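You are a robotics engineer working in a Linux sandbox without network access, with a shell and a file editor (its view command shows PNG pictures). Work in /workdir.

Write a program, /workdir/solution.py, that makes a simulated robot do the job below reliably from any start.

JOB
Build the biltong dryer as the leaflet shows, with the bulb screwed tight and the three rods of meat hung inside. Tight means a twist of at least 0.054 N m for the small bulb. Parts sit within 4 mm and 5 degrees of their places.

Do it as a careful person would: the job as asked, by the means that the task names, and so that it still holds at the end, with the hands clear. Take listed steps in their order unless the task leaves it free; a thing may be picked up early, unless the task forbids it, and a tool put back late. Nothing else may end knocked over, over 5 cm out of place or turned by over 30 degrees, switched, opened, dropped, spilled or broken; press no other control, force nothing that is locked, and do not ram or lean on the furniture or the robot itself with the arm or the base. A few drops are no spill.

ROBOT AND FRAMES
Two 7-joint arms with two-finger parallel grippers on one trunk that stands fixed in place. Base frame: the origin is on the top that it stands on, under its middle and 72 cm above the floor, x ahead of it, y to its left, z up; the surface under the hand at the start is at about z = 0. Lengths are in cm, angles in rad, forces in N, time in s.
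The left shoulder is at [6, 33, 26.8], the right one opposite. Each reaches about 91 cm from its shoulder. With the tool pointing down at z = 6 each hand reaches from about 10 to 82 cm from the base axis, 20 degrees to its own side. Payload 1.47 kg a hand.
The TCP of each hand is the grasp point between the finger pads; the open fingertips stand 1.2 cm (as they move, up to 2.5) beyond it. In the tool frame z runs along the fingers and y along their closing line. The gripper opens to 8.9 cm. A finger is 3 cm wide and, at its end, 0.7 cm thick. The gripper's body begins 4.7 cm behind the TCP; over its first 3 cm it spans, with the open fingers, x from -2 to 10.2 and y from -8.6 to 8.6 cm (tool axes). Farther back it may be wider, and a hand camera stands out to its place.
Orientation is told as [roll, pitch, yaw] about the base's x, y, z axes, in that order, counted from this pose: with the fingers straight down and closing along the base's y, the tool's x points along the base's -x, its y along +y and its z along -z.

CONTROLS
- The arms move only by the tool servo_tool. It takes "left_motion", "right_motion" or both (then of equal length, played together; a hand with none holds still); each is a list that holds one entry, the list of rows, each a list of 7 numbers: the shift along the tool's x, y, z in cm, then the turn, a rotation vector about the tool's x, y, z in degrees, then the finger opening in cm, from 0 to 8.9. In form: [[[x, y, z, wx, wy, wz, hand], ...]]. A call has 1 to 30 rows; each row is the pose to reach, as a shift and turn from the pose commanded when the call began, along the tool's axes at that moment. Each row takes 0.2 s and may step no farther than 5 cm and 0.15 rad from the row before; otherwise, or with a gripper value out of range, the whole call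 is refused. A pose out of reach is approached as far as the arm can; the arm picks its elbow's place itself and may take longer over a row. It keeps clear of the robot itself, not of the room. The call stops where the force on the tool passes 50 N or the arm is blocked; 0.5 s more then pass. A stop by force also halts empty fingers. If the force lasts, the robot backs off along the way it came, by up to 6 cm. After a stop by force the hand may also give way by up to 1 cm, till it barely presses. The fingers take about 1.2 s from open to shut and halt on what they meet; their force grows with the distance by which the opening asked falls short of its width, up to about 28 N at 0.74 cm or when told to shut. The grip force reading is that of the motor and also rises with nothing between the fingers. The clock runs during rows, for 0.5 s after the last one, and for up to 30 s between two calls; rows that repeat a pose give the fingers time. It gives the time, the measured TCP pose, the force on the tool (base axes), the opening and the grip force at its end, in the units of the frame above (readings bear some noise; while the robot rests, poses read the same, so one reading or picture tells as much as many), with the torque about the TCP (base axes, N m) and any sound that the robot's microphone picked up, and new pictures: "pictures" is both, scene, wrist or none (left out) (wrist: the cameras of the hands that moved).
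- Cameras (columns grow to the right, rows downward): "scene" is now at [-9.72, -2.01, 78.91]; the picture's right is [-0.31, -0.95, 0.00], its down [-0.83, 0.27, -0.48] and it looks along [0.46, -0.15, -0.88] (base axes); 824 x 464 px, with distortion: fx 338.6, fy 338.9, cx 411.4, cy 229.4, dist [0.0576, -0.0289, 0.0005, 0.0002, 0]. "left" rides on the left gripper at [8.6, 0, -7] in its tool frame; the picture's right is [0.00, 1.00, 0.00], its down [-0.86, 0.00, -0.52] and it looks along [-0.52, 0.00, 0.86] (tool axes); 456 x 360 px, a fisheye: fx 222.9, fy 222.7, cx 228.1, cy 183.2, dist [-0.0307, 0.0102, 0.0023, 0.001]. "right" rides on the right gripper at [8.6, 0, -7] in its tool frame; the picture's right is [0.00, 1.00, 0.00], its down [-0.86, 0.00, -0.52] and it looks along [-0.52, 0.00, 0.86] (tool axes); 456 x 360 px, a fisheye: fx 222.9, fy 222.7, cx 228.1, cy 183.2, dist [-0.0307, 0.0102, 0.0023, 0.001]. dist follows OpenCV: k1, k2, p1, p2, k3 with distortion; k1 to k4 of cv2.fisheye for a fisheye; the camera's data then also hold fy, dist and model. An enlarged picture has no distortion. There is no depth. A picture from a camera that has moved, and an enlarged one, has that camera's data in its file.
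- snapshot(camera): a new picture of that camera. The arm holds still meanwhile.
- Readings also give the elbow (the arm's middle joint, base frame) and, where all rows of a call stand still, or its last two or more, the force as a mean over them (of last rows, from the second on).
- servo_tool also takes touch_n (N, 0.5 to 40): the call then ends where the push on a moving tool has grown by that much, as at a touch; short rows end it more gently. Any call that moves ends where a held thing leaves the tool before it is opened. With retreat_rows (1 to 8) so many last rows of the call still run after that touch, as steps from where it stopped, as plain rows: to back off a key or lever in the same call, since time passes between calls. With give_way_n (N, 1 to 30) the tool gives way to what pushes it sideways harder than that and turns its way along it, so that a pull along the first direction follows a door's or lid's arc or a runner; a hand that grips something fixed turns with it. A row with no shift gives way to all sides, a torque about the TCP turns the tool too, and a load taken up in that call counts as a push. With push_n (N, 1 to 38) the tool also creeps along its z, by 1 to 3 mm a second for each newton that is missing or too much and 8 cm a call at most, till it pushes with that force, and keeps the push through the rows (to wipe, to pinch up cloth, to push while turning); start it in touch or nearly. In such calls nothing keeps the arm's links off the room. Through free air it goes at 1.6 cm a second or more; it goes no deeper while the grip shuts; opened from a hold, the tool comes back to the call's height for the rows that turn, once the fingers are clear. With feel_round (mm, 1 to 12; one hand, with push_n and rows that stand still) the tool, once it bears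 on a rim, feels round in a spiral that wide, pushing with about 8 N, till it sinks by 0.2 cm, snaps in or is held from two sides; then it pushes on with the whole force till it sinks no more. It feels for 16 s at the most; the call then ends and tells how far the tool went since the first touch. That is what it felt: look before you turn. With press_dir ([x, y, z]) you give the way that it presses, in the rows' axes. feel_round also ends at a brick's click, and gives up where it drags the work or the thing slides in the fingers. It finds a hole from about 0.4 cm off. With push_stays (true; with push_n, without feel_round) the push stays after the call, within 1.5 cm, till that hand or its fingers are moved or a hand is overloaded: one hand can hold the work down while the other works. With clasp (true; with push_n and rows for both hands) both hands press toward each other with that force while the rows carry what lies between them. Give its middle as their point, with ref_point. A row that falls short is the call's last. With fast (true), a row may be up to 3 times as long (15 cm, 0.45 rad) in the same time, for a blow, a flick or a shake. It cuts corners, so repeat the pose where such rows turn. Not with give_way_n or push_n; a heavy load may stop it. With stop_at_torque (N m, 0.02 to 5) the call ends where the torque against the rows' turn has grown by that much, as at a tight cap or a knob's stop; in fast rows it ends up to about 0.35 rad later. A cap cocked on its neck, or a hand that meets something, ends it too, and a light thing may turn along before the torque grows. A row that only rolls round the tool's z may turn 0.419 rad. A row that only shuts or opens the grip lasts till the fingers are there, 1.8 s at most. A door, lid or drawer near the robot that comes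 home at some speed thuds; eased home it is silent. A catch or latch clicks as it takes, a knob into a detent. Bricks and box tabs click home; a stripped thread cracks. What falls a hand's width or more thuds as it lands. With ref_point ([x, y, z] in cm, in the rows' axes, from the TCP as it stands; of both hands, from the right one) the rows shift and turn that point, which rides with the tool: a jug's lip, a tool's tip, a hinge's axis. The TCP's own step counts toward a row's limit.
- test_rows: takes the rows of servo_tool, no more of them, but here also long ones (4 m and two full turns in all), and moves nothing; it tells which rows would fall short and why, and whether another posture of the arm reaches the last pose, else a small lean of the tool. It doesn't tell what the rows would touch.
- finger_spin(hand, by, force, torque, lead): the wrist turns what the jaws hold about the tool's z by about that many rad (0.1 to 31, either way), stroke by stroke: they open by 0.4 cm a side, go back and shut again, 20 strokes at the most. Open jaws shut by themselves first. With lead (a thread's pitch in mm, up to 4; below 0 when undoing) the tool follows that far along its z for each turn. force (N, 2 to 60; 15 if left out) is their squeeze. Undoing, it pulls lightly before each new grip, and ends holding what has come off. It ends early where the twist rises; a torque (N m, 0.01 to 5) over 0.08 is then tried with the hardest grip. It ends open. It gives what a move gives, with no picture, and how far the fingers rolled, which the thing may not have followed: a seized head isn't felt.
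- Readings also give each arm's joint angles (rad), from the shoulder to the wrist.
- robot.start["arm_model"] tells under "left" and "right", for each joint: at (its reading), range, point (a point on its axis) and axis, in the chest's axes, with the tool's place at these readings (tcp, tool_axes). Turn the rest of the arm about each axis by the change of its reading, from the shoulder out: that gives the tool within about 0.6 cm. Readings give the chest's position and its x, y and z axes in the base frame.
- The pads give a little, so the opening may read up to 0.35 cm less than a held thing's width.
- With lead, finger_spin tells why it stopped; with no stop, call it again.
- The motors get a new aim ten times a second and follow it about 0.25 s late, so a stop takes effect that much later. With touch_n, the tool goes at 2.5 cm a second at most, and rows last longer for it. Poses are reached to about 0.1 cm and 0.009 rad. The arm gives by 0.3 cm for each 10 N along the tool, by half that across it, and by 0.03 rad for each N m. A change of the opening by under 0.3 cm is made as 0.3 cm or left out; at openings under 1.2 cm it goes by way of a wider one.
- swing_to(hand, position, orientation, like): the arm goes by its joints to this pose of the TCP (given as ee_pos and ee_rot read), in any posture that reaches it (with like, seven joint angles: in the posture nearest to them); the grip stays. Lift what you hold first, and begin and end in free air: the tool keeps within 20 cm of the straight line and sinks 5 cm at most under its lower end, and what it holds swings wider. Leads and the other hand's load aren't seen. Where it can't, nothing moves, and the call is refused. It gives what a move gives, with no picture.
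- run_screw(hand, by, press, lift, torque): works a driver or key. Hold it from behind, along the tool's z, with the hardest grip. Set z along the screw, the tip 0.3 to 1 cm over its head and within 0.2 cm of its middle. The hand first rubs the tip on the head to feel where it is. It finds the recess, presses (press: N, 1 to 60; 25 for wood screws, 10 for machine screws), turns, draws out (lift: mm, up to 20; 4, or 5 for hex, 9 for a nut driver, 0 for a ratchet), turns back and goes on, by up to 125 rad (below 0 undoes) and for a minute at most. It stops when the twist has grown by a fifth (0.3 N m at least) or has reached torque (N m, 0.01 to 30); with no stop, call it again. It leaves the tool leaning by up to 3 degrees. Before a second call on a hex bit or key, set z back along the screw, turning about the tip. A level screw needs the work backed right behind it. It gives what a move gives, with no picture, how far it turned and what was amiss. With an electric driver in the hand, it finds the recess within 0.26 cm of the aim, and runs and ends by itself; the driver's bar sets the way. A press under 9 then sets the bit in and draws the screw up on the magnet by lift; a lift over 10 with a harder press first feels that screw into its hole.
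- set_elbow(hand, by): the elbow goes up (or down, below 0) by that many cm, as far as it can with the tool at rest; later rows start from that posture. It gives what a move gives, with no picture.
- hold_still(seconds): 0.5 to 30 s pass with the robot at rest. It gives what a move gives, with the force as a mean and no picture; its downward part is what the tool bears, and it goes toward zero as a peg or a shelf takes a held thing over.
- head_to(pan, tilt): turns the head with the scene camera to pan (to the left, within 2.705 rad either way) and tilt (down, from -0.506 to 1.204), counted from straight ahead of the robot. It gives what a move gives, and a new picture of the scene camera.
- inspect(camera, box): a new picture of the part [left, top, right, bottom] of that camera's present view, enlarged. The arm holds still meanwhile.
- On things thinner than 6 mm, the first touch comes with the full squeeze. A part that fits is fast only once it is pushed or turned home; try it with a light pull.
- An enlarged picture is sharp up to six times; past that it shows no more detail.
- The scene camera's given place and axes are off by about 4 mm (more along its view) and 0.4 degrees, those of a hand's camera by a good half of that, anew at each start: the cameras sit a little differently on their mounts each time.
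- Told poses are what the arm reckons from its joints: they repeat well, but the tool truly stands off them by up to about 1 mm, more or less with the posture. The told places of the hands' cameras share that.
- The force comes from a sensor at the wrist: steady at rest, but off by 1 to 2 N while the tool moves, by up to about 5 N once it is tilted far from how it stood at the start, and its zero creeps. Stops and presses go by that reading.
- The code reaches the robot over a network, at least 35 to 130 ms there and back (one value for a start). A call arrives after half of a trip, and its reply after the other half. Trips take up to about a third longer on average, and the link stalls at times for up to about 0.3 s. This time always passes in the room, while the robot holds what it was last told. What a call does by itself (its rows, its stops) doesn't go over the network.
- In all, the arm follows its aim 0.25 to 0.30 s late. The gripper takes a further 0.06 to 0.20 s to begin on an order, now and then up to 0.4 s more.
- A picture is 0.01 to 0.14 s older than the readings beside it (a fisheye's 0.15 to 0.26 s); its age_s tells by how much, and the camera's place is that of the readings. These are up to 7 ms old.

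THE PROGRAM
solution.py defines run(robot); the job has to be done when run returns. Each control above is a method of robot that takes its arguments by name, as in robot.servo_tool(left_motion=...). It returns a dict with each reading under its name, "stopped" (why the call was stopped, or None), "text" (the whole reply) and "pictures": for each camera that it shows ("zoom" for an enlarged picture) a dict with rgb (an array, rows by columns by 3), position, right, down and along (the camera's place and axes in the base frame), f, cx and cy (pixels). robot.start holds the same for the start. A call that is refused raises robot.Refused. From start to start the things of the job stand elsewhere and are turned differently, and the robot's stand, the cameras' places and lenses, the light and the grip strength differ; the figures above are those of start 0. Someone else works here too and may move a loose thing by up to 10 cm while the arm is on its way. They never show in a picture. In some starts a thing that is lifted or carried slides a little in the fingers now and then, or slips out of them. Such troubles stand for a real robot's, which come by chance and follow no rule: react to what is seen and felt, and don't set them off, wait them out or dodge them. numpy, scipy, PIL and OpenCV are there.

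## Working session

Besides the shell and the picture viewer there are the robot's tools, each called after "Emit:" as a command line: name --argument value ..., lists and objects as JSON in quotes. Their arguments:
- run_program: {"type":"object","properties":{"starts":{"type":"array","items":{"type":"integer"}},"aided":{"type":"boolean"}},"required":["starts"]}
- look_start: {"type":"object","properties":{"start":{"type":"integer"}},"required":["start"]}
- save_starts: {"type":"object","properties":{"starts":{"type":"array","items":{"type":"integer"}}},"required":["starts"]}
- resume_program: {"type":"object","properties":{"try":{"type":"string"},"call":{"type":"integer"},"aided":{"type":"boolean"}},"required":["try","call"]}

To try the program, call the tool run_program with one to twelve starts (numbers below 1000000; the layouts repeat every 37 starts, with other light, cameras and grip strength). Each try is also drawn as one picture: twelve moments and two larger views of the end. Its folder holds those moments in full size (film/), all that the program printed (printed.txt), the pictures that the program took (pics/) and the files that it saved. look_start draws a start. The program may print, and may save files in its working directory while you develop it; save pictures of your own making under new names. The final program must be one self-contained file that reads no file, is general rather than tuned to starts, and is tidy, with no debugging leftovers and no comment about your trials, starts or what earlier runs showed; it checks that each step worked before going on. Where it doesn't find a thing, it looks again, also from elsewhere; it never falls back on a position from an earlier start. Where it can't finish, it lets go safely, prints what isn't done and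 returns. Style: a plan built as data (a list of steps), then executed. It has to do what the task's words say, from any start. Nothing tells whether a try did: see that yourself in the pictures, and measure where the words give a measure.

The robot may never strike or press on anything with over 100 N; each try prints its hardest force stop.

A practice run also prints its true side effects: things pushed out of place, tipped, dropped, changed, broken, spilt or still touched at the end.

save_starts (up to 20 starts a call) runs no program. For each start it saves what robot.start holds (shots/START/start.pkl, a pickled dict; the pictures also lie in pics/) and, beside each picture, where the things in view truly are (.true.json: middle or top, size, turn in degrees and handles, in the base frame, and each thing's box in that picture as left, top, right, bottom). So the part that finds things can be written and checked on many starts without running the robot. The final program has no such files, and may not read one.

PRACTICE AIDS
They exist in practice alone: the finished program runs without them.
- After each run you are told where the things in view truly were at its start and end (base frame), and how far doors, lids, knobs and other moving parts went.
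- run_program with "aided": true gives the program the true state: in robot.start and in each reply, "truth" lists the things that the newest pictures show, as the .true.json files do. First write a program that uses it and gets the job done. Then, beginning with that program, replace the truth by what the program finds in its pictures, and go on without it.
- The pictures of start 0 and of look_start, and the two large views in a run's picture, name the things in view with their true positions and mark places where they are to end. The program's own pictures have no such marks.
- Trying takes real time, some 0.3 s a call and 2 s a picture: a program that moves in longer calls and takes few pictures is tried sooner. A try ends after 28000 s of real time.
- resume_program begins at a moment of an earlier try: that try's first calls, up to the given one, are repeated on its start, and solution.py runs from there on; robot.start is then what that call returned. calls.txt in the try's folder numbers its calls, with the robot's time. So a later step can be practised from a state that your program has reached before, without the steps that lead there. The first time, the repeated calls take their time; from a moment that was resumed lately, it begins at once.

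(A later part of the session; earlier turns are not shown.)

```bash
cd /workdir; cat src/20_shapes.py src/25_gripper.py src/27_kit.py
```

```text
# ---------------------------------------------------------------- shapes

SIDEWAYS, INWARD, AWAY = (1, 0), (-1, 1), (-1, 0.15)
WOOD, GREY, BLUE = (-0.5, -0.06), (-0.1, 0.06), (0.0, 0.4)


class Solid:
    """A convex lump, for hiding edges and for keeping clear."""

    def __init__(self, corners, glass=False):
        self.glass = glass
        hull = ConvexHull(np.asarray(corners, float))
        self.planes = np.unique(hull.equations.round(5), axis=0)
        self.corners = hull.points[hull.vertices]
        self.facets = hull.points[hull.simplices]
        self.middle = (hull.min_bound + hull.max_bound) / 2
        self.radius = float(np.linalg.norm(hull.points - self.middle, axis=1).max())

    def gap(self, points):
        return (points @ self.planes[:, :3].T + self.planes[:, 3]).max(axis=-1)

    def hides(self, points, eye):
        at_points = points @ self.planes[:, :3].T + self.planes[:, 3] + 0.02
        at_eye = self.planes[:, :3] @ eye + self.planes[:, 3] + 0.02
        slope = at_eye - at_points
        crossing = -at_points / np.where(np.abs(slope) < 1e-9, 1e-9, slope)
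        enters = np.where(slope < 0, crossing, 0).max(axis=1)
        leaves = np.where(slope >= 0, crossing, 1).min(axis=1)
        return (np.maximum(enters, 0) < np.minimum(leaves, 1)) & (at_eye.max() > 0)

    def skin(self, spacing=1.0):
        points = []
        for a, b, c in self.facets:
            count = math.ceil(max(map(np.linalg.norm, (b - a, c - a, c - b))) / (0.6 * spacing))
            steps = np.array([(i, j) for i in range(count + 1) for j in range(count + 1 - i)]) / count
            points.append(a + steps @ np.array([b - a, c - a]))
        points = np.vstack([self.corners] + points)
        return points[np.unique((points / spacing).round(), axis=0, return_index=True)[1]]


def rectangle(half_x, half_y, z, x=0.0, y=0.0, corner=0.0):
    """The corners of a level rectangle, anticlockwise, rounded off if asked."""
    points = []
    for quarter, (side_x, side_y) in enumerate(((1, 1), (-1, 1), (-1, -1), (1, -1))):
        for angle in (quarter + np.linspace(0, 1, 4 if corner else 1)) * PI / 2:
            points.append((x + side_x * (half_x - corner) + corner * math.cos(angle),
                           y + side_y * (half_y - corner) + corner * math.sin(angle), z))
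    return points


def circle(radius, z, count=24):
    return [(radius * math.cos(a), radius * math.sin(a), z) for a in np.arange(count) * 2 * PI / count]


def block(half_x, half_y, low, high, x=0.0, y=0.0, glass=False):
    return Solid(rectangle(half_x, half_y, low, x, y) + rectangle(half_x, half_y, high, x, y), glass)


class Shape:
    """A part's edges in short pieces, its round surfaces and its solids, in the part's own axes."""

    def __init__(self, piece=0.8):
        self.piece = piece
        self.pieces = np.zeros((0, 9))
        self.cones = []
        self.solids = []
        self.patches = []

    def cut(self, start, end):
        count = max(1, round(np.linalg.norm(np.subtract(end, start)) / self.piece))
        half = np.subtract(end, start) / count / 2
        return np.array([np.r_[start + half * (2 * k + 1), half] for k in range(count)])

    def line(self, start, end, facing=(0, 0, 0)):
        """An edge; with facing, it shows only from that side."""
        self.pieces = np.vstack([self.pieces, [np.r_[row, unit(facing)] for row in self.cut(start, end)]])

    def loop(self, points, facing=None):
        """A closed edge; facing is (outward, upward) for a level, anticlockwise one."""
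        for start, end in zip(points, points[1:] + points[:1]):
            outward = unit(np.cross(np.subtract(end, start), (0, 0, 1)))
            self.line(start, end, facing[0] * outward + (0, 0, facing[1]) if facing else (0, 0, 0))

    def ring(self, radius, z, facing=None):
        self.loop(circle(radius * 1.008, z, 24 if radius > 1 else 12), facing)

    def box(self, half_x, half_y, low, high, x=0.0, y=0.0):
        lower, upper = rectangle(half_x, half_y, low, x, y), rectangle(half_x, half_y, high, x, y)
        self.loop(lower, SIDEWAYS)
        self.loop(upper)
        for start, end in zip(lower, upper):
            self.line(start, end)
        self.solids.append(Solid(lower + upper))

    def lathe(self, *profile, frame=np.eye(4)):
        """A convex round body about the frame's z, from (radius, z) pairs."""
        self.cones += [(frame, *pair) for pair in zip(profile, profile[1:])]
        self.solids.append(Solid(apply(frame, [point for radius, z in profile for point in circle(radius, z, 20)])))

    def paint(self, tint, points):
        """Points of the upper side whose colour lies in that range from warm to cool."""
        self.patches += [(tint, point) for point in points]

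    def include(self, other, pose):
        pieces = (other.pieces.reshape(-1, 3) @ pose[:3, :3].T).reshape(-1, 9)
        self.pieces = np.vstack([self.pieces, pieces + np.r_[pose[:3, 3], np.zeros(6)]])
        self.cones += [(pose @ frame, *ends) for frame, *ends in other.cones]
        self.patches += [(tint, apply(pose, point)) for tint, point in other.patches]
        self.solids += [Solid(apply(pose, solid.corners), solid.glass) for solid in other.solids]

    def edges(self, eye):
        """Middles and half spans of the pieces and outlines that face an eye."""
        facing = self.pieces[:, 6:]
        shows = ((unit(eye - self.pieces[:, :3]) * facing).sum(axis=1) > 0.12) | ~facing.any(axis=1)
        found = [self.pieces[shows, :6]]
        for frame, (r0, z0), (r1, z1) in self.cones:
            x, y, z = apply(inverse(frame), eye)
            cosine = (r0 + (r1 - r0) * (z - z0) / (z1 - z0)) / max(math.hypot(x, y), 1e-6)
            for side in (-1, 1) if abs(cosine) < 1 else ():
                spoke = frame @ turn(z=math.atan2(y, x) + side * math.acos(cosine))
                found.append(self.cut(*apply(spoke, [(r0, 0, z0), (r1, 0, z1)])))
        found = np.vstack(found)
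        return found[:, :3], found[:, 3:]

    def skin(self):
        return np.vstack([solid.skin() for solid in self.solids])

    def corners(self):
        return np.vstack([solid.corners for solid in self.solids])

def prism(half_x, outline):
    """A solid from an outline in y and z."""
    return Solid([(x, y, z) for x in (-half_x, half_x) for y, z in outline])


def finger_reach(opening):
    """How far the fingertips stand beyond the TCP."""
    return math.sqrt(5.5 ** 2 - (opening / 2 - 0.9) ** 2) - 3.0


@functools.cache
def gripper_solids(opening):
    """The two pads, then the rest of the hand, in the tool's axes."""
    pad, tip = opening / 2, finger_reach(opening)
    solids = [prism(1.55, [(side * (pad + y), tip + z) for y, z in ((0, 0), (0.7, 0), (0.8, -3.8), (0, -3.8))])
              for side in (-1, 1)]
    for side in (-1, 1):
        rib = ((0.7, -0.6), (1.2, -1.3), (1.8, -3.7), (3.3, -5.8), (0.7, -5.8))
        elbow = ((pad + 0.5, tip - 4.2), (pad + 3.3, tip - 5.8), (pad + 4.1, tip - 7.6), (4.0, -10.0), (1.5, -7.6))
        solids += [prism(0.8, [(side * (pad + y), tip + z) for y, z in rib]), prism(1.5, [(side * y, z) for y, z in elbow])]
    solids.append(Solid(rectangle(2.2, 3.5, -4.7) + rectangle(2.6, 5.5, -8) + rectangle(3.8, 5.5, -15, corner=2)))
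    solids.append(block(1.15, 1.5, -11.9, -8.1, x=-4.55))
    solids.append(block(1.6, 1.6, -9.6, -5.6, x=9.0))
    solids.append(block(3.5, 1.6, -13, -9, x=6.5))
    solids.append(Solid(circle(5, -15, 12) + circle(5.5, -28, 12)))
    return solids


@functools.cache
def gripper_skin(opening):
    solids = gripper_solids(opening)
    return np.vstack([solid.skin(0.5) for solid in solids[:3] + solids[4:5]] + [solid.skin(1.2) for solid in solids[3:]])


def clearance(points, poses, obstacles, enough=3.0, too_little=0.0):
    """The least gap between points that ride through the poses and the obstacles, up to enough."""
    least = enough
    for pose in poses:
        moved = apply(pose, points)
        low, high = moved.min(axis=0), moved.max(axis=0)
        for place, solid, bounds in obstacles:
            if (bounds[0] - least < high).all() and (bounds[1] + least > low).all():
                near = moved[((moved > bounds[0] - least) & (moved < bounds[1] + least)).all(axis=1)]
                if len(near):
                    least = min(least, solid.gap(apply(place, near)).min())
        if least < too_little:
            break
    return least


def as_obstacles(placed):
    corners = [apply(pose, solid.corners) for pose, solid in placed]
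    return [(inverse(pose), solid, (points.min(axis=0), points.max(axis=0))) for (pose, solid), points in zip(placed, corners)]

# ---------------------------------------------------------------- the kit's parts, each standing on z = 0

MAT = 0.7
DECK = 2.4
POCKET_Y, SLOT_Y, GROOVE, NOTCH = 6.8, 11.51, 5.5, 3.2
BOARD_TOP, NOTCH_DEPTH = 14.8, 1.4


def base_shape():
    shape = Shape(1.0)
    shape.box(7.58, 13.4, 0.1, DECK)
    shape.solids = [block(7.58, 13.4, 0, DECK - 0.25)]
    for side in (-1, 1):
        for y, half_x, half_y in ((POCKET_Y, 4.575, 2.875), (SLOT_Y, 6.55, 0.635)):
            shape.loop(rectangle(half_x + 0.2, half_y + 0.2, DECK, y=side * y))
            shape.loop(rectangle(half_x, half_y, DECK - 0.22, y=side * y), INWARD)
    shape.lathe((2.22, DECK), (2.22, 2.8), (2.08, 3.0))
    shape.lathe((1.3, 3.0), (1.3, 4.4))
    for radius, z, facing in ((2.22, DECK, SIDEWAYS), (2.22, 2.8, None), (1.3, 4.4, None), (0.84, 4.4, None)):
        shape.ring(radius, z, facing)
    shape.paint(WOOD, rectangle(6, 2, DECK))
    shape.paint(GREY, circle(1.6, DECK + 0.6, 4))
    return shape


def bulb_shape():
    shape = Shape(0.4)
    shape.lathe((0.25, 0), (0.68, 0.3), (0.68, 1.35))
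    shape.lathe((0.88, 1.35), (1.28, 2.05), (1.28, 3.85), (0.63, 4.9))
    for radius, z, facing in ((1.28, 2.05, SIDEWAYS), (1.28, 3.85, AWAY), (0.63, 4.9, (-1, -0.3))):
        shape.ring(radius, z, facing)
    shape.paint(GREY, circle(0.7, 4.0, 4))
    return shape


def guard_shape():
    shape = Shape(0.7)
    shape.lathe((2.57, 0), (2.57, 6.1), (2.28, 6.6))
    for radius, z, facing in ((2.57, 0.1, SIDEWAYS), (2.57, 1.2, SIDEWAYS), (2.57, 5.62, SIDEWAYS), (2.28, 6.6, None)):
        shape.ring(radius, z, facing)
    shape.paint(GREY, circle(1.5, 6.6, 6))
    return shape


def dish_shape():
    shape = Shape(0.8)
    shape.loop(rectangle(4.5, 2.8, 0.4, corner=0.78), SIDEWAYS)
    shape.loop(rectangle(4.5, 2.8, 2.6, corner=0.78))
    shape.loop(rectangle(4.3, 2.6, 2.6, corner=0.58))
    shape.paint(GREY, rectangle(3.5, 1.8, 2.6) + rectangle(1.2, 1.8, 2.6))
    shape.solids = [block(4.3, 2.6, 0, 0.2), block(4.3, 2.6, 0.2, 2.6, glass=True)]
    for side in (-1, 1):
        shape.solids += [block(4.2, 0.1, 0, 2.6, y=side * 2.7), block(0.1, 2.5, 0, 2.6, x=side * 4.4)]
    return shape


def board_shape():
    """Its grooves face -x."""
    shape, top, seat = Shape(0.7), BOARD_TOP, BOARD_TOP - NOTCH_DEPTH
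    for side in (-1, 1):
        inner, near, far, end = (side * y for y in (NOTCH + 0.74, GROOVE - 0.185, GROOVE + 0.185, 6.48))
        shape.loop([(0.6, inner, top), (0.6, end, top), (-0.6, end, top), (-0.6, far, top), (-0.06, far, top),
                    (-0.06, near, top), (-0.6, near, top), (-0.6, inner, top)])
        shape.loop(rectangle(0.6, NOTCH / 2 - 0.74, top, y=side * NOTCH / 2))
        shape.solids += [block(0.6, NOTCH / 2 - 0.74, seat, top, y=side * NOTCH / 2),
                         block(0.6, abs(end - inner) / 2, seat, top, y=(end + inner) / 2)]
        for y in (near, far):
            shape.line((-0.6, y, 0), (-0.6, y, top), (-1, 0, 0))
        x = side * 0.6
        for y in (-6.48, 6.48):
            shape.line((x, y, 0), (x, y, top))
        for y in (-NOTCH, 0, NOTCH):
            notch = [(x, y + across, z) for across, z in ((-0.74, top), (-0.46, top - 0.45), (-0.46, seat),
                                                          (0.46, seat), (0.46, top - 0.45), (0.74, top))]
            for start, stop in zip(notch, notch[1:]):
                shape.line(start, stop, (side, 0, 0))
    shape.loop(rectangle(0.6, 6.48, 0), SIDEWAYS)
    shape.solids.append(block(0.6, 6.48, 0, seat))
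    shape.paint(WOOD, [(0, y, top) for y in (-4.8, -1.6, 1.6, 4.8)])
    return shape


def pane_shape():
    shape = Shape(1.0)
    shape.box(0.4, 10.66, 11.92, 13.4)
    for side in (-1, 1):
        for y, half in ((10.66, 0.4), (11.35, 0.15)):
            for x in np.linspace(-half, half, 5)[:-1]:
                shape.line((x, side * y, 13.4), (x + half / 2, side * y, 13.4))
        for x in (-0.15, 0.15):
            shape.line((x, side * 11.35, 0), (x, side * 11.35, 13.4), (0, side, 0))
        shape.line((0, side * 11.35, 0), (0, side * 11.35, 13.4), (0, -side, 0))
    shape.line((0, -11.35, 0), (0, 11.35, 0), (0, 0, 1))
    shape.paint(WOOD, [(0, y, 13.4) for y in (-9, -3, 3, 9)])
    shape.solids.append(block(0.15, 11.35, 0, 13.4, glass=True))
    return shape


ROD_AXIS = 9.6


def rod_shape():
    shape, frame = Shape(1.0), shift(z=ROD_AXIS) @ turn(x=PI / 2)
    shape.lathe((0.4, -12), (0.4, 12), frame=frame)
    for side in (-1, 1):
        for radius, y in ((0.4, 12), (0.5, 8.4), (0.5, 5.3)):
            shape.loop(list(apply(frame, circle(radius, side * y, 8))))
        shape.solids += [block(0.45, 0.95, 0, 8.0, y=side * y) for y in (5.3, 8.4)]
    shape.paint(GREY, [(0, y, ROD_AXIS) for y in (-9, -3, 3, 9)])
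    return shape


def lid_shape():
    shape = Shape(1.0)
    shape.box(7.4, 13.0, 0, 1.6)
    shape.lathe((2.75, 1.6), (2.75, 3.2))
    for radius, z, facing in ((2.75, 1.6, SIDEWAYS), (2.75, 3.2, None), (2.33, 3.2, None)):
        shape.ring(radius, z, facing)
    shape.paint(WOOD, rectangle(6, 11, 1.6) + rectangle(5, 4, 1.6))
    shape.paint((-0.1, 0.4), circle(2.2, 3.2, 8))
    return shape


def fan_shape():
    shape = Shape(0.7)
    shape.lathe((2.15, 0), (2.15, 1.35))
    shape.lathe((2.79, 1.35), (2.79, 2.85), (2.6, 3.0))
    for radius, z, facing in ((2.15, 0, SIDEWAYS), (2.79, 1.35, SIDEWAYS), (2.79, 2.82, AWAY)):
        shape.ring(radius, z, facing)
    for radius in (2.42, 1.83, 1.4, 0.96, 0.57):
        shape.ring(radius, 3.0)
    shape.paint((-0.1, 0.15), circle(1.5, 3.0, 6))
    return shape


def rack_shape():
    shape = Shape(1.5)
    shape.box(16.2, 13.8, 0, MAT - 0.15)
    shape.box(8.45, 12.6, MAT - 0.15, 3.05, x=7.9)
    shape.solids.append(block(1.2, 1.2, MAT, 2.1, x=-4.4, y=-4.0))
    shape.paint(BLUE, rectangle(6, 12, MAT, x=-8) + rectangle(2, 6, MAT, x=-8) + rectangle(5, 10, 3.1, x=8))
    return shape


def stand_shape():
    shape = Shape(1.5)
    shape.box(16.25, 13.75, 0, MAT - 0.1, x=-0.15)
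    for side in (-1, 1):
        shape.box(6.15, 0.6, MAT - 0.1, 14.05, x=9.15, y=side * SLOT_Y)
    shape.paint(BLUE, rectangle(2.1, SLOT_Y, 14.2, x=9.2) + rectangle(5, 1.5, MAT, x=9.2) + rectangle(6, 9, MAT, x=-4))
    return shape


def leaflet_shape():
    shape = Shape(2.0)
    face = [(-9.6, 21.1, 0.2), (-9.6, -21.1, 0.2), (5.7, -21.1, 26.5), (5.7, 21.1, 26.5)]
    shape.loop(face)
    shape.paint(GREY, [(0.58 * z - 9.6, y, z) for z in (2, 13, 24) for y in range(-19, 20, 4)])
    shape.solids.append(Solid(face + rectangle(9.6, 21.1, 0)))
    return shape
```

```bash
cd /workdir; cat src/30_seeing.py src/45_kinds.py
```

```text
# ---------------------------------------------------------------- fitting shapes to pictures

NEAR = (0.12, 0.08, 0.05, 0.03, 0.0, 0.0)
WIDE = (0.6, 0.45, 0.3, 0.2) + NEAR
FIXED = (0,) * 6
HOP = (0.3, 0.3, 0.4, 0.08, 0.08, 0.04)
PERFECT = 0.85


class Estimate:
    """A pose that a fit may adjust. Spread is its doubt along and about its own axes; 0 holds an axis fixed."""

    def __init__(self, pose, spread=FIXED):
        self.pose = pose
        self.doubt(spread)

    def doubt(self, spread):
        self.prior, self.spread = self.pose, np.array(spread, float)


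class Body(Estimate):
    def __init__(self, shape, pose, spread=FIXED):
        super().__init__(pose, spread)
        self.shape = shape

    def placed(self):
        return [(self.pose, solid) for solid in self.shape.solids]


class Picture:
    """The camera's true pose is the told one, corrected by its mount and by the slack of this one standpoint."""

    def __init__(self, data, mount, slack=None, screens=()):
        self.data, self.mount, self.screens = data, mount, list(screens)
        self.slack = slack or Estimate(np.eye(4))
        axes = Rotation.from_matrix(np.array([data['right'], data['down'], data['along']]).T).as_matrix()
        self.told = make_pose(data['position'], axes)
        self.rgb = np.asarray(data['rgb'], np.float32)
        self.smoothed = {}

    @property
    def pose(self):
        return self.told @ self.mount.pose @ self.slack.pose

    def pixels(self, local):
        """Pixels of points in the camera's axes."""
        data, depth = self.data, np.maximum(local[..., 2], 1e-3)
        x, y = local[..., 0] / depth, local[..., 1] / depth
        if data.get('model') == 'fisheye':
            radius = np.maximum(np.hypot(x, y), 1e-9)
            angle = np.arctan(radius)
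            scale = angle * np.polyval(np.r_[data['dist'][::-1], 1], angle ** 2) / radius
            x, y = x * scale, y * scale
        elif data.get('model') == 'radial':
            k1, k2, p1, p2, k3 = data['dist']
            square = np.minimum(x * x + y * y, 2.5)
            scale = np.polyval([k3, k2, k1, 1], square)
            x, y = (x * scale + 2 * p1 * x * y + p2 * (square + 2 * x * x),
                    y * scale + 2 * p2 * x * y + p1 * (square + 2 * y * y))
        return np.stack([data['f'] * x + data['cx'], data.get('fy', data['f']) * y + data['cy']], axis=-1) - PIXEL_ORIGIN

    def project(self, points):
        return self.pixels(apply(inverse(self.pose), points))

    def within(self, pixels, margin=3):
        rows, columns = self.rgb.shape[:2]
        inside = ((pixels > margin) & (pixels < (columns - margin, rows - margin))).all(axis=-1)
        if self.data.get('model') == 'fisheye':
            inside &= np.linalg.norm(pixels - (self.data['cx'], self.data['cy']), axis=-1) < 0.49 * columns
        return inside

    def shows(self, points, solids=()):
        eye = self.pose[:3, 3]
        seen, rays = self.within(self.project(points)), unit(points - eye)
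        for pose, solid in itertools.chain(self.screens, solids):
            middle = apply(pose, solid.middle) - eye
            near = np.flatnonzero(seen & ((rays @ middle) ** 2 > middle @ middle - solid.radius ** 2))
            if len(near) and not solid.glass:
                back = inverse(pose)
                seen[near] = ~solid.hides(apply(back, points[near]), apply(back, eye))
        return seen

    def sample(self, pixels, blur=0.6):
        blur = round(blur * 2) / 2
        if blur not in self.smoothed:
            self.smoothed[blur] = cv2.GaussianBlur(self.rgb, (0, 0), blur)
        grid = pixels.reshape(len(pixels), -1, 2).astype(np.float32)
        values = cv2.remap(self.smoothed[blur], grid, None, cv2.INTER_LINEAR, borderMode=cv2.BORDER_REPLICATE)
        return values.reshape(*pixels.shape[:-1], 3)


class Trace:
    """The edge pieces of one body in one picture, and how they move across themselves with the poses."""

    def __init__(self, body, picture, solids):
        self.body, self.picture = body, picture
        to_camera = inverse(picture.pose) @ body.pose
        middles, halves = body.shape.edges(inverse(to_camera)[:3, 3])
        span = picture.project(apply(body.pose, middles + halves)) - picture.project(apply(body.pose, middles - halves))
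        keep = picture.shows(apply(body.pose, middles), solids) & (np.linalg.norm(span, axis=1) > 1.2)
        self.points, self.span = middles[keep], span[keep]
        local = apply(to_camera, self.points)
        self.pixels = picture.pixels(local)
        self.normal = unit(self.span[:, ::-1] * (1, -1))
        slope = np.stack([((picture.pixels(local + step) - self.pixels) * self.normal).sum(axis=1)
                          for step in np.eye(3) * 1e-3], axis=1) / 1e-3
        own = slope @ to_camera[:3, :3]
        self.by_body = np.hstack([own, np.cross(self.points, own)])
        self.by_camera = -np.hstack([slope, np.cross(local, slope)])
        self.scale = np.linalg.norm(slope, axis=1)
        self.noise = np.hypot(0.35, 0.025 * self.scale)

    def profiles(self, reach, step):
        """Offsets across the pieces (px) and the picture's edge strength there, from 0 to 1."""
        count = math.ceil(reach / step) + 2
        offsets = np.arange(-count, count + 1) * step
        along = np.linspace(-0.4, 0.4, 7)[None, None, :, None] * self.span[:, None, None, :]
        across = offsets[None, :, None, None] * self.normal[:, None, None, :]
        colour = self.picture.sample(self.pixels[:, None, None, :] + across + along, max(0.6, 0.7 * step)).mean(axis=2)
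        change = np.linalg.norm(colour[:, 2:] - colour[:, :-2], axis=2) / (2 * step) * max(1.0, step)
        change *= 160 / (colour[:, 1:-1].mean(axis=2) + 60)
        return offsets[1:-1], change ** 2 / (change ** 2 + FAINT_EDGE ** 2) * (0.75 + 0.25 * change / (change + 25))

    def match(self, reach):
        """For each piece the offset (px) of the likeliest edge within about reach cm, and its strength."""
        width = np.maximum(reach * self.scale, 2 * self.noise)
        step = max(0.5, float(np.median(width)) / 8)
        offsets, strength = self.profiles(2 * float(np.percentile(width, 80)), step)
        before, at, after = strength[:, :-2], strength[:, 1:-1], strength[:, 2:]
        peak = (at >= before) & (at > after)
        place = offsets[1:-1] + step * 0.5 * (before - after) / np.minimum(before - 2 * at + after, -1e-9)
        best = np.argmax(peak * at * np.exp(-0.5 * (np.where(peak, place, 0) / width[:, None]) ** 2), axis=1)
        rows = np.arange(len(best))
        return np.where(peak, place, 0)[rows, best], (peak * at)[rows, best], width


def traces(bodies, pictures, scenery=()):
    solids = [entry for body in (*bodies, *scenery) for entry in body.placed()]
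    found = [Trace(body, picture, solids) for body in bodies for picture in pictures]
    return [trace for trace in found if len(trace.points)]


def adjust(bodies, pictures, scenery=(), reaches=NEAR):
    """Moves every free estimate so that the bodies' edges lie on the pictures' edges."""
    free = {id(e): e for e in (*bodies, *(p.mount for p in pictures), *(p.slack for p in pictures)) if e.spread.any()}
    column = {key: 6 * k for k, key in enumerate(free)}
    if not free:
        return
    stiffness = np.concatenate([1 / np.maximum(e.spread, 1e-6) ** 2 for e in free.values()])
    for reach in reaches:
        slopes, offsets, strengths, widths, noises = [], [], [], [], []
        for trace in traces(bodies, pictures, scenery):
            slope = np.zeros((len(trace.points), len(stiffness)))
            for estimate, part in ((trace.body, trace.by_body), (trace.picture.mount, trace.by_camera),
                                   (trace.picture.slack, trace.by_camera)):
                if id(estimate) in column:
                    slope[:, column[id(estimate)]:column[id(estimate)] + 6] = part
            for store, value in zip((slopes, offsets, strengths, widths, noises), (slope, *trace.match(reach), trace.noise)):
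                store.append(value)
        if not slopes:
            return
        slope = np.vstack(slopes)
        offset, strength, width, noise = map(np.concatenate, (offsets, strengths, widths, noises))
        pull = np.concatenate([difference(e.pose, e.prior) for e in free.values()])
        change = np.zeros(len(stiffness))
        for tight in (1.0, 0.7, 0.5, 0.5):
            miss = (offset - slope @ change) / np.maximum(width * tight, noise)
            weight = strength / (1 + miss ** 2 / 2) ** 2 / (2 * noise) ** 2
            change = np.linalg.solve(slope.T @ (slope * weight[:, None]) + np.diag(stiffness),
                                     slope.T @ (weight * offset) + stiffness * pull)
        for key, estimate in free.items():
            estimate.pose = nudged(estimate.pose, change[column[key]:column[key] + 6])


def support(body, pictures, scenery=()):
    """The share of the body's edge pieces in view that lie on an edge, and their number."""
    hits = []
    for trace in traces([body], pictures, scenery):
        offset, strength, _ = trace.match(0.0)
        hits += list((np.abs(offset) < 1.6 * trace.noise) & (strength > 0.35))
    return (float(np.mean(hits)) if hits else 0.0), len(hits)


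def likely_changes(found, spans, count):
    """The changes within the spans that put most pieces on edges, best first."""
    steps = 11 if np.count_nonzero(spans) > 2 else 16
    axes = [np.linspace(-span, span, 2 * steps + 1) if span else [0.0] for span in spans]
    grid = np.stack(np.meshgrid(*axes, indexing='ij'), axis=-1)
    score = np.zeros(grid.shape[:-1])
    for trace in found:
        slope = trace.by_body
        travel = np.abs(slope) @ spans
        step = max(0.7, float(np.median(travel)) / steps / 3)
        offsets, strength = trace.profiles(min(float(travel.max()), 60 * step), step)
        strength = ndimage.uniform_filter1d(ndimage.maximum_filter1d(strength, 3, axis=1), 3, axis=1)
        index = np.clip(np.rint((grid.astype(np.float32) @ slope.T.astype(np.float32) - offsets[0]) / step), 0, len(offsets) - 1)
        score += strength[np.arange(len(slope)), index.astype(int)].sum(axis=-1)
    peaks = np.flatnonzero(score == ndimage.maximum_filter(score, 3))
    return grid.reshape(-1, 6)[peaks[np.argsort(-score.ravel()[peaks])[:count]]]


def locate(body, pictures, spans, scenery=(), tries=3, hops=16):
    """Searches round the body's pose, up to the spans along its own axes, and fits it. From the best fit it hops
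    about at random, so as not to stay on the wrong one of two edges that run close together. Returns the support."""
    spans, start, dice = np.array(spans, float), body.pose, np.random.default_rng(0)

    def fit(pose, reaches):
        body.pose = pose
        adjust([body], pictures, scenery, reaches)
        share, pieces = support(body, pictures, scenery)
        share *= pieces / (pieces + 12)
        moved = np.abs(difference(start, body.pose))[spans > 0] / spans[spans > 0]
        return share - 0.04 * min(1.0, np.linalg.norm(moved)), share, body.pose

    found = traces([body], pictures, scenery)
    changes = likely_changes(found, spans, tries) if found else []
    best = max((fit(nudged(start, change), NEAR) for change in (np.zeros(6), *changes)), key=lambda result: result[0])
    for _ in range(hops):
        if best[1] < PERFECT:
            result = fit(nudged(best[2], dice.normal(size=6) * np.minimum(body.spread, HOP)), WIDE[2:])
            best = result if result[0] > best[0] + 0.015 else best
    _, share, body.pose = best
    return share


class TopView:
    """The pictures laid on the level z: their colours, and their edges as strength and twice the direction."""

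    def __init__(self, pictures, solids, xs, ys, z):
        points = np.stack(np.broadcast_arrays(xs[:, None], ys[None, :], z), axis=-1)
        self.layers, self.views, edges = [], np.full(points.shape[:2], 0.5), 0j
        for picture in pictures:
            rays = picture.pose[:3, 3] - points
            seen = unit(rays)[..., 2] > 0.55
            seen[seen] = picture.shows(points[seen], solids)
            if seen.any():
                per_cell = picture.data['f'] * (xs[1] - xs[0]) / np.median(np.linalg.norm(rays[seen], axis=1))
                colour = picture.sample(picture.project(points), max(0.6, 0.4 * per_cell))
                along_x, along_y = np.gradient(colour, axis=(0, 1))
                change = ((along_y - 1j * along_x) ** 2).sum(axis=2) * (160 / (colour.mean(axis=2) + 60)) ** 2
                edges = edges + seen * change / (np.abs(change) + CLEAR_EDGE ** 2)
                self.layers.append((seen, (colour[..., 2] - colour[..., 0]) / (colour[..., 2] + colour[..., 0] + 10)))
                self.views += seen
        self.edges = (edges / self.views).astype(np.complex64)

    def tinted(self, tint):
        inside = sum(seen * np.clip(0.5 + np.minimum(cool - tint[0], tint[1] - cool) / 0.06, 0, 1) for seen, cool in self.layers)
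        return (inside / self.views).astype(np.float32)


def search(shape, pictures, scenery, area, floor, turns):
    """Scores and poses at which the shape's upper side fits the pictures best. It repeats so often in a full turn."""
    middles, halves = shape.edges(np.array([0, 0, 1e4]))
    level = np.abs(unit(halves)[:, 2]) < 0.55
    middles, directions = middles[level], unit(halves[level, :2]) @ (1, 1j)
    radius = np.linalg.norm(shape.corners[:, :2], axis=1).max()
    cell = 0.3 if radius < 8 else 0.5
    rim = math.ceil(radius / cell) + 1
    xs, ys = (np.arange(low - rim * cell, high + rim * cell, cell) for low, high in area)
    rows, columns = len(xs) - 2 * rim, len(ys) - 2 * rim
    solids = [entry for body in scenery for entry in body.placed()]
    view = functools.cache(lambda z: TopView(pictures, solids, xs, ys, floor + z))
    tinted = functools.cache(lambda z, tint: view(z).tinted(tint))

    def under(field, point, spin):
        place = complex(*point[:2]) * spin / cell
        return field[rim + round(place.real):, rim + round(place.imag):][:rows, :columns]

    best, best_yaw = np.zeros((rows, columns)), np.zeros((rows, columns))
    for yaw in np.arange(0, 2 * PI / turns, 1.5 * cell / radius) if turns else [0.0]:
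        spin = np.exp(1j * yaw)
        edges = sum(under(view(round(2 * point[2]) / 2).edges, point, spin) * complex(direction * spin).conjugate() ** 2
                    for point, direction in zip(middles, directions)).real / len(middles)
        colours = sum(under(tinted(round(point[2]), tint), point, spin) for tint, point in shape.patches) / len(shape.patches)
        best_yaw[edges * colours > best] = yaw
        best = np.maximum(best, edges * colours)
    peaks = np.argwhere((best == ndimage.maximum_filter(best, 7)) & (best > 0))
    peaks = sorted(peaks, key=lambda peak: -best[tuple(peak)])[:10]
    return [(best[i, j], shift(xs[rim + i], ys[rim + j], floor) @ turn(z=best_yaw[i, j])) for i, j in peaks]


# ---------------------------------------------------------------- kinds of things

FLAT = (1, 1, 0.05, 0.002, 0.002, 0.05)
LOOSE = (1, 1, 0.4, 0.12, 0.12, 0.1)
SEATED = (0.4, 0.4, 0.15, 0.02, 0.02, 0.02)


@dataclass(eq=False)
class Kind:
    """turns is how often the shape repeats in a full turn (0: round); a holder has contents, with their poses in it;
    match is the least rating at which such a thing counts as found."""
    name: str
    shape: Shape
    turns: int
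    doubt: tuple
    floor: float = 0.0
    contents: tuple = ()
    match: float = 0.085

    def likenesses(self):
        """The turns that leave such a thing looking the same."""
        count = self.turns or 24
        return [turn(z=2 * PI * k / count) for k in range(count)]

    def attitudes(self):
        """How such a thing may rest after a fall: on top of something, or propped on one side."""
        bearings = np.arange(4 if self.turns else 1) * PI / 4
        leans = [turn(angle * math.cos(bearing), angle * math.sin(bearing)) for angle in (0.22, 0.45) for bearing in bearings]
        return [shift(z=2.0)] + [shift(z=-apply(lean, self.shape.corners)[:, 2].min()) @ lean for lean in leans]


BASE = Kind('base', base_shape(), 2, FLAT)
BULB = Kind('bulb', bulb_shape(), 0, SEATED)
GUARD = Kind('guard', guard_shape(), 0, LOOSE, MAT / 2)
DISH = Kind('dish', dish_shape(), 2, LOOSE, MAT / 2)
BOARD = Kind('end board', board_shape(), 1, SEATED)
PANE = Kind('pane', pane_shape(), 2, SEATED)
ROD = Kind('rod', rod_shape(), 2, (0.4, 0.4, 0.15, 0.02, 0, 0.02))
LID = Kind('lid', lid_shape(), 2, (1, 1, 0.4, 0.04, 0.04, 0.1), MAT)
FAN = Kind('fan', fan_shape(), 0, LOOSE, MAT / 2)
LEAFLET = Kind('leaflet', leaflet_shape(), 1, FLAT)
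RACK = Kind('rack', rack_shape(), 1, FLAT, match=0.07, contents=(
    (BULB, shift(-4.4, -4.0, 0.8)), (PANE, shift(1.0, 0, MAT)), (PANE, shift(5.2, 0, MAT)),
    (BOARD, shift(9.6, 0, MAT)), (BOARD, shift(14.2, 0, MAT))))
STAND = Kind('rod stand', stand_shape(), 1, FLAT, match=0.07, contents=tuple(
    (ROD, shift(x, 0, 3.6)) for x in (5.0, 9.2, 13.4)))


class Thing(Body):
    """Its riders stand in or on it and go where it goes."""

    def __init__(self, kind, pose=np.eye(4), holder=None):
        super().__init__(kind.shape, pose)
        self.kind, self.holder, self.built, self.lost, self.tried_grips = kind, holder, False, False, []
        self.riders = [Thing(member, pose @ seat, self) for member, seat in kind.contents]

    def doubt(self, spread):
        super().doubt(spread)
        if spread is not FIXED and not self.kind.turns:
            self.spread[5] = 0

    @property
    def corners(self):
        return apply(self.pose, self.shape.corners)

    @property
    def group(self):
        return [self] + self.riders

    def whole(self):
        """A stand-in that has the shape of this thing with its riders."""
        stand_in = copy.copy(self)
        stand_in.shape = Shape()
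        for member in self.group:
            stand_in.shape.include(member.shape, inverse(self.pose) @ member.pose)
        stand_in.doubt(self.kind.doubt)
        return stand_in

    def move_to(self, pose):
        motion = pose @ inverse(self.pose)
        for member in self.group:
            member.pose = motion @ member.pose

    def ride(self, holder):
        if self.holder:
            self.holder.riders.remove(self)
        if holder:
            holder.riders.append(self)
        self.holder = holder
```

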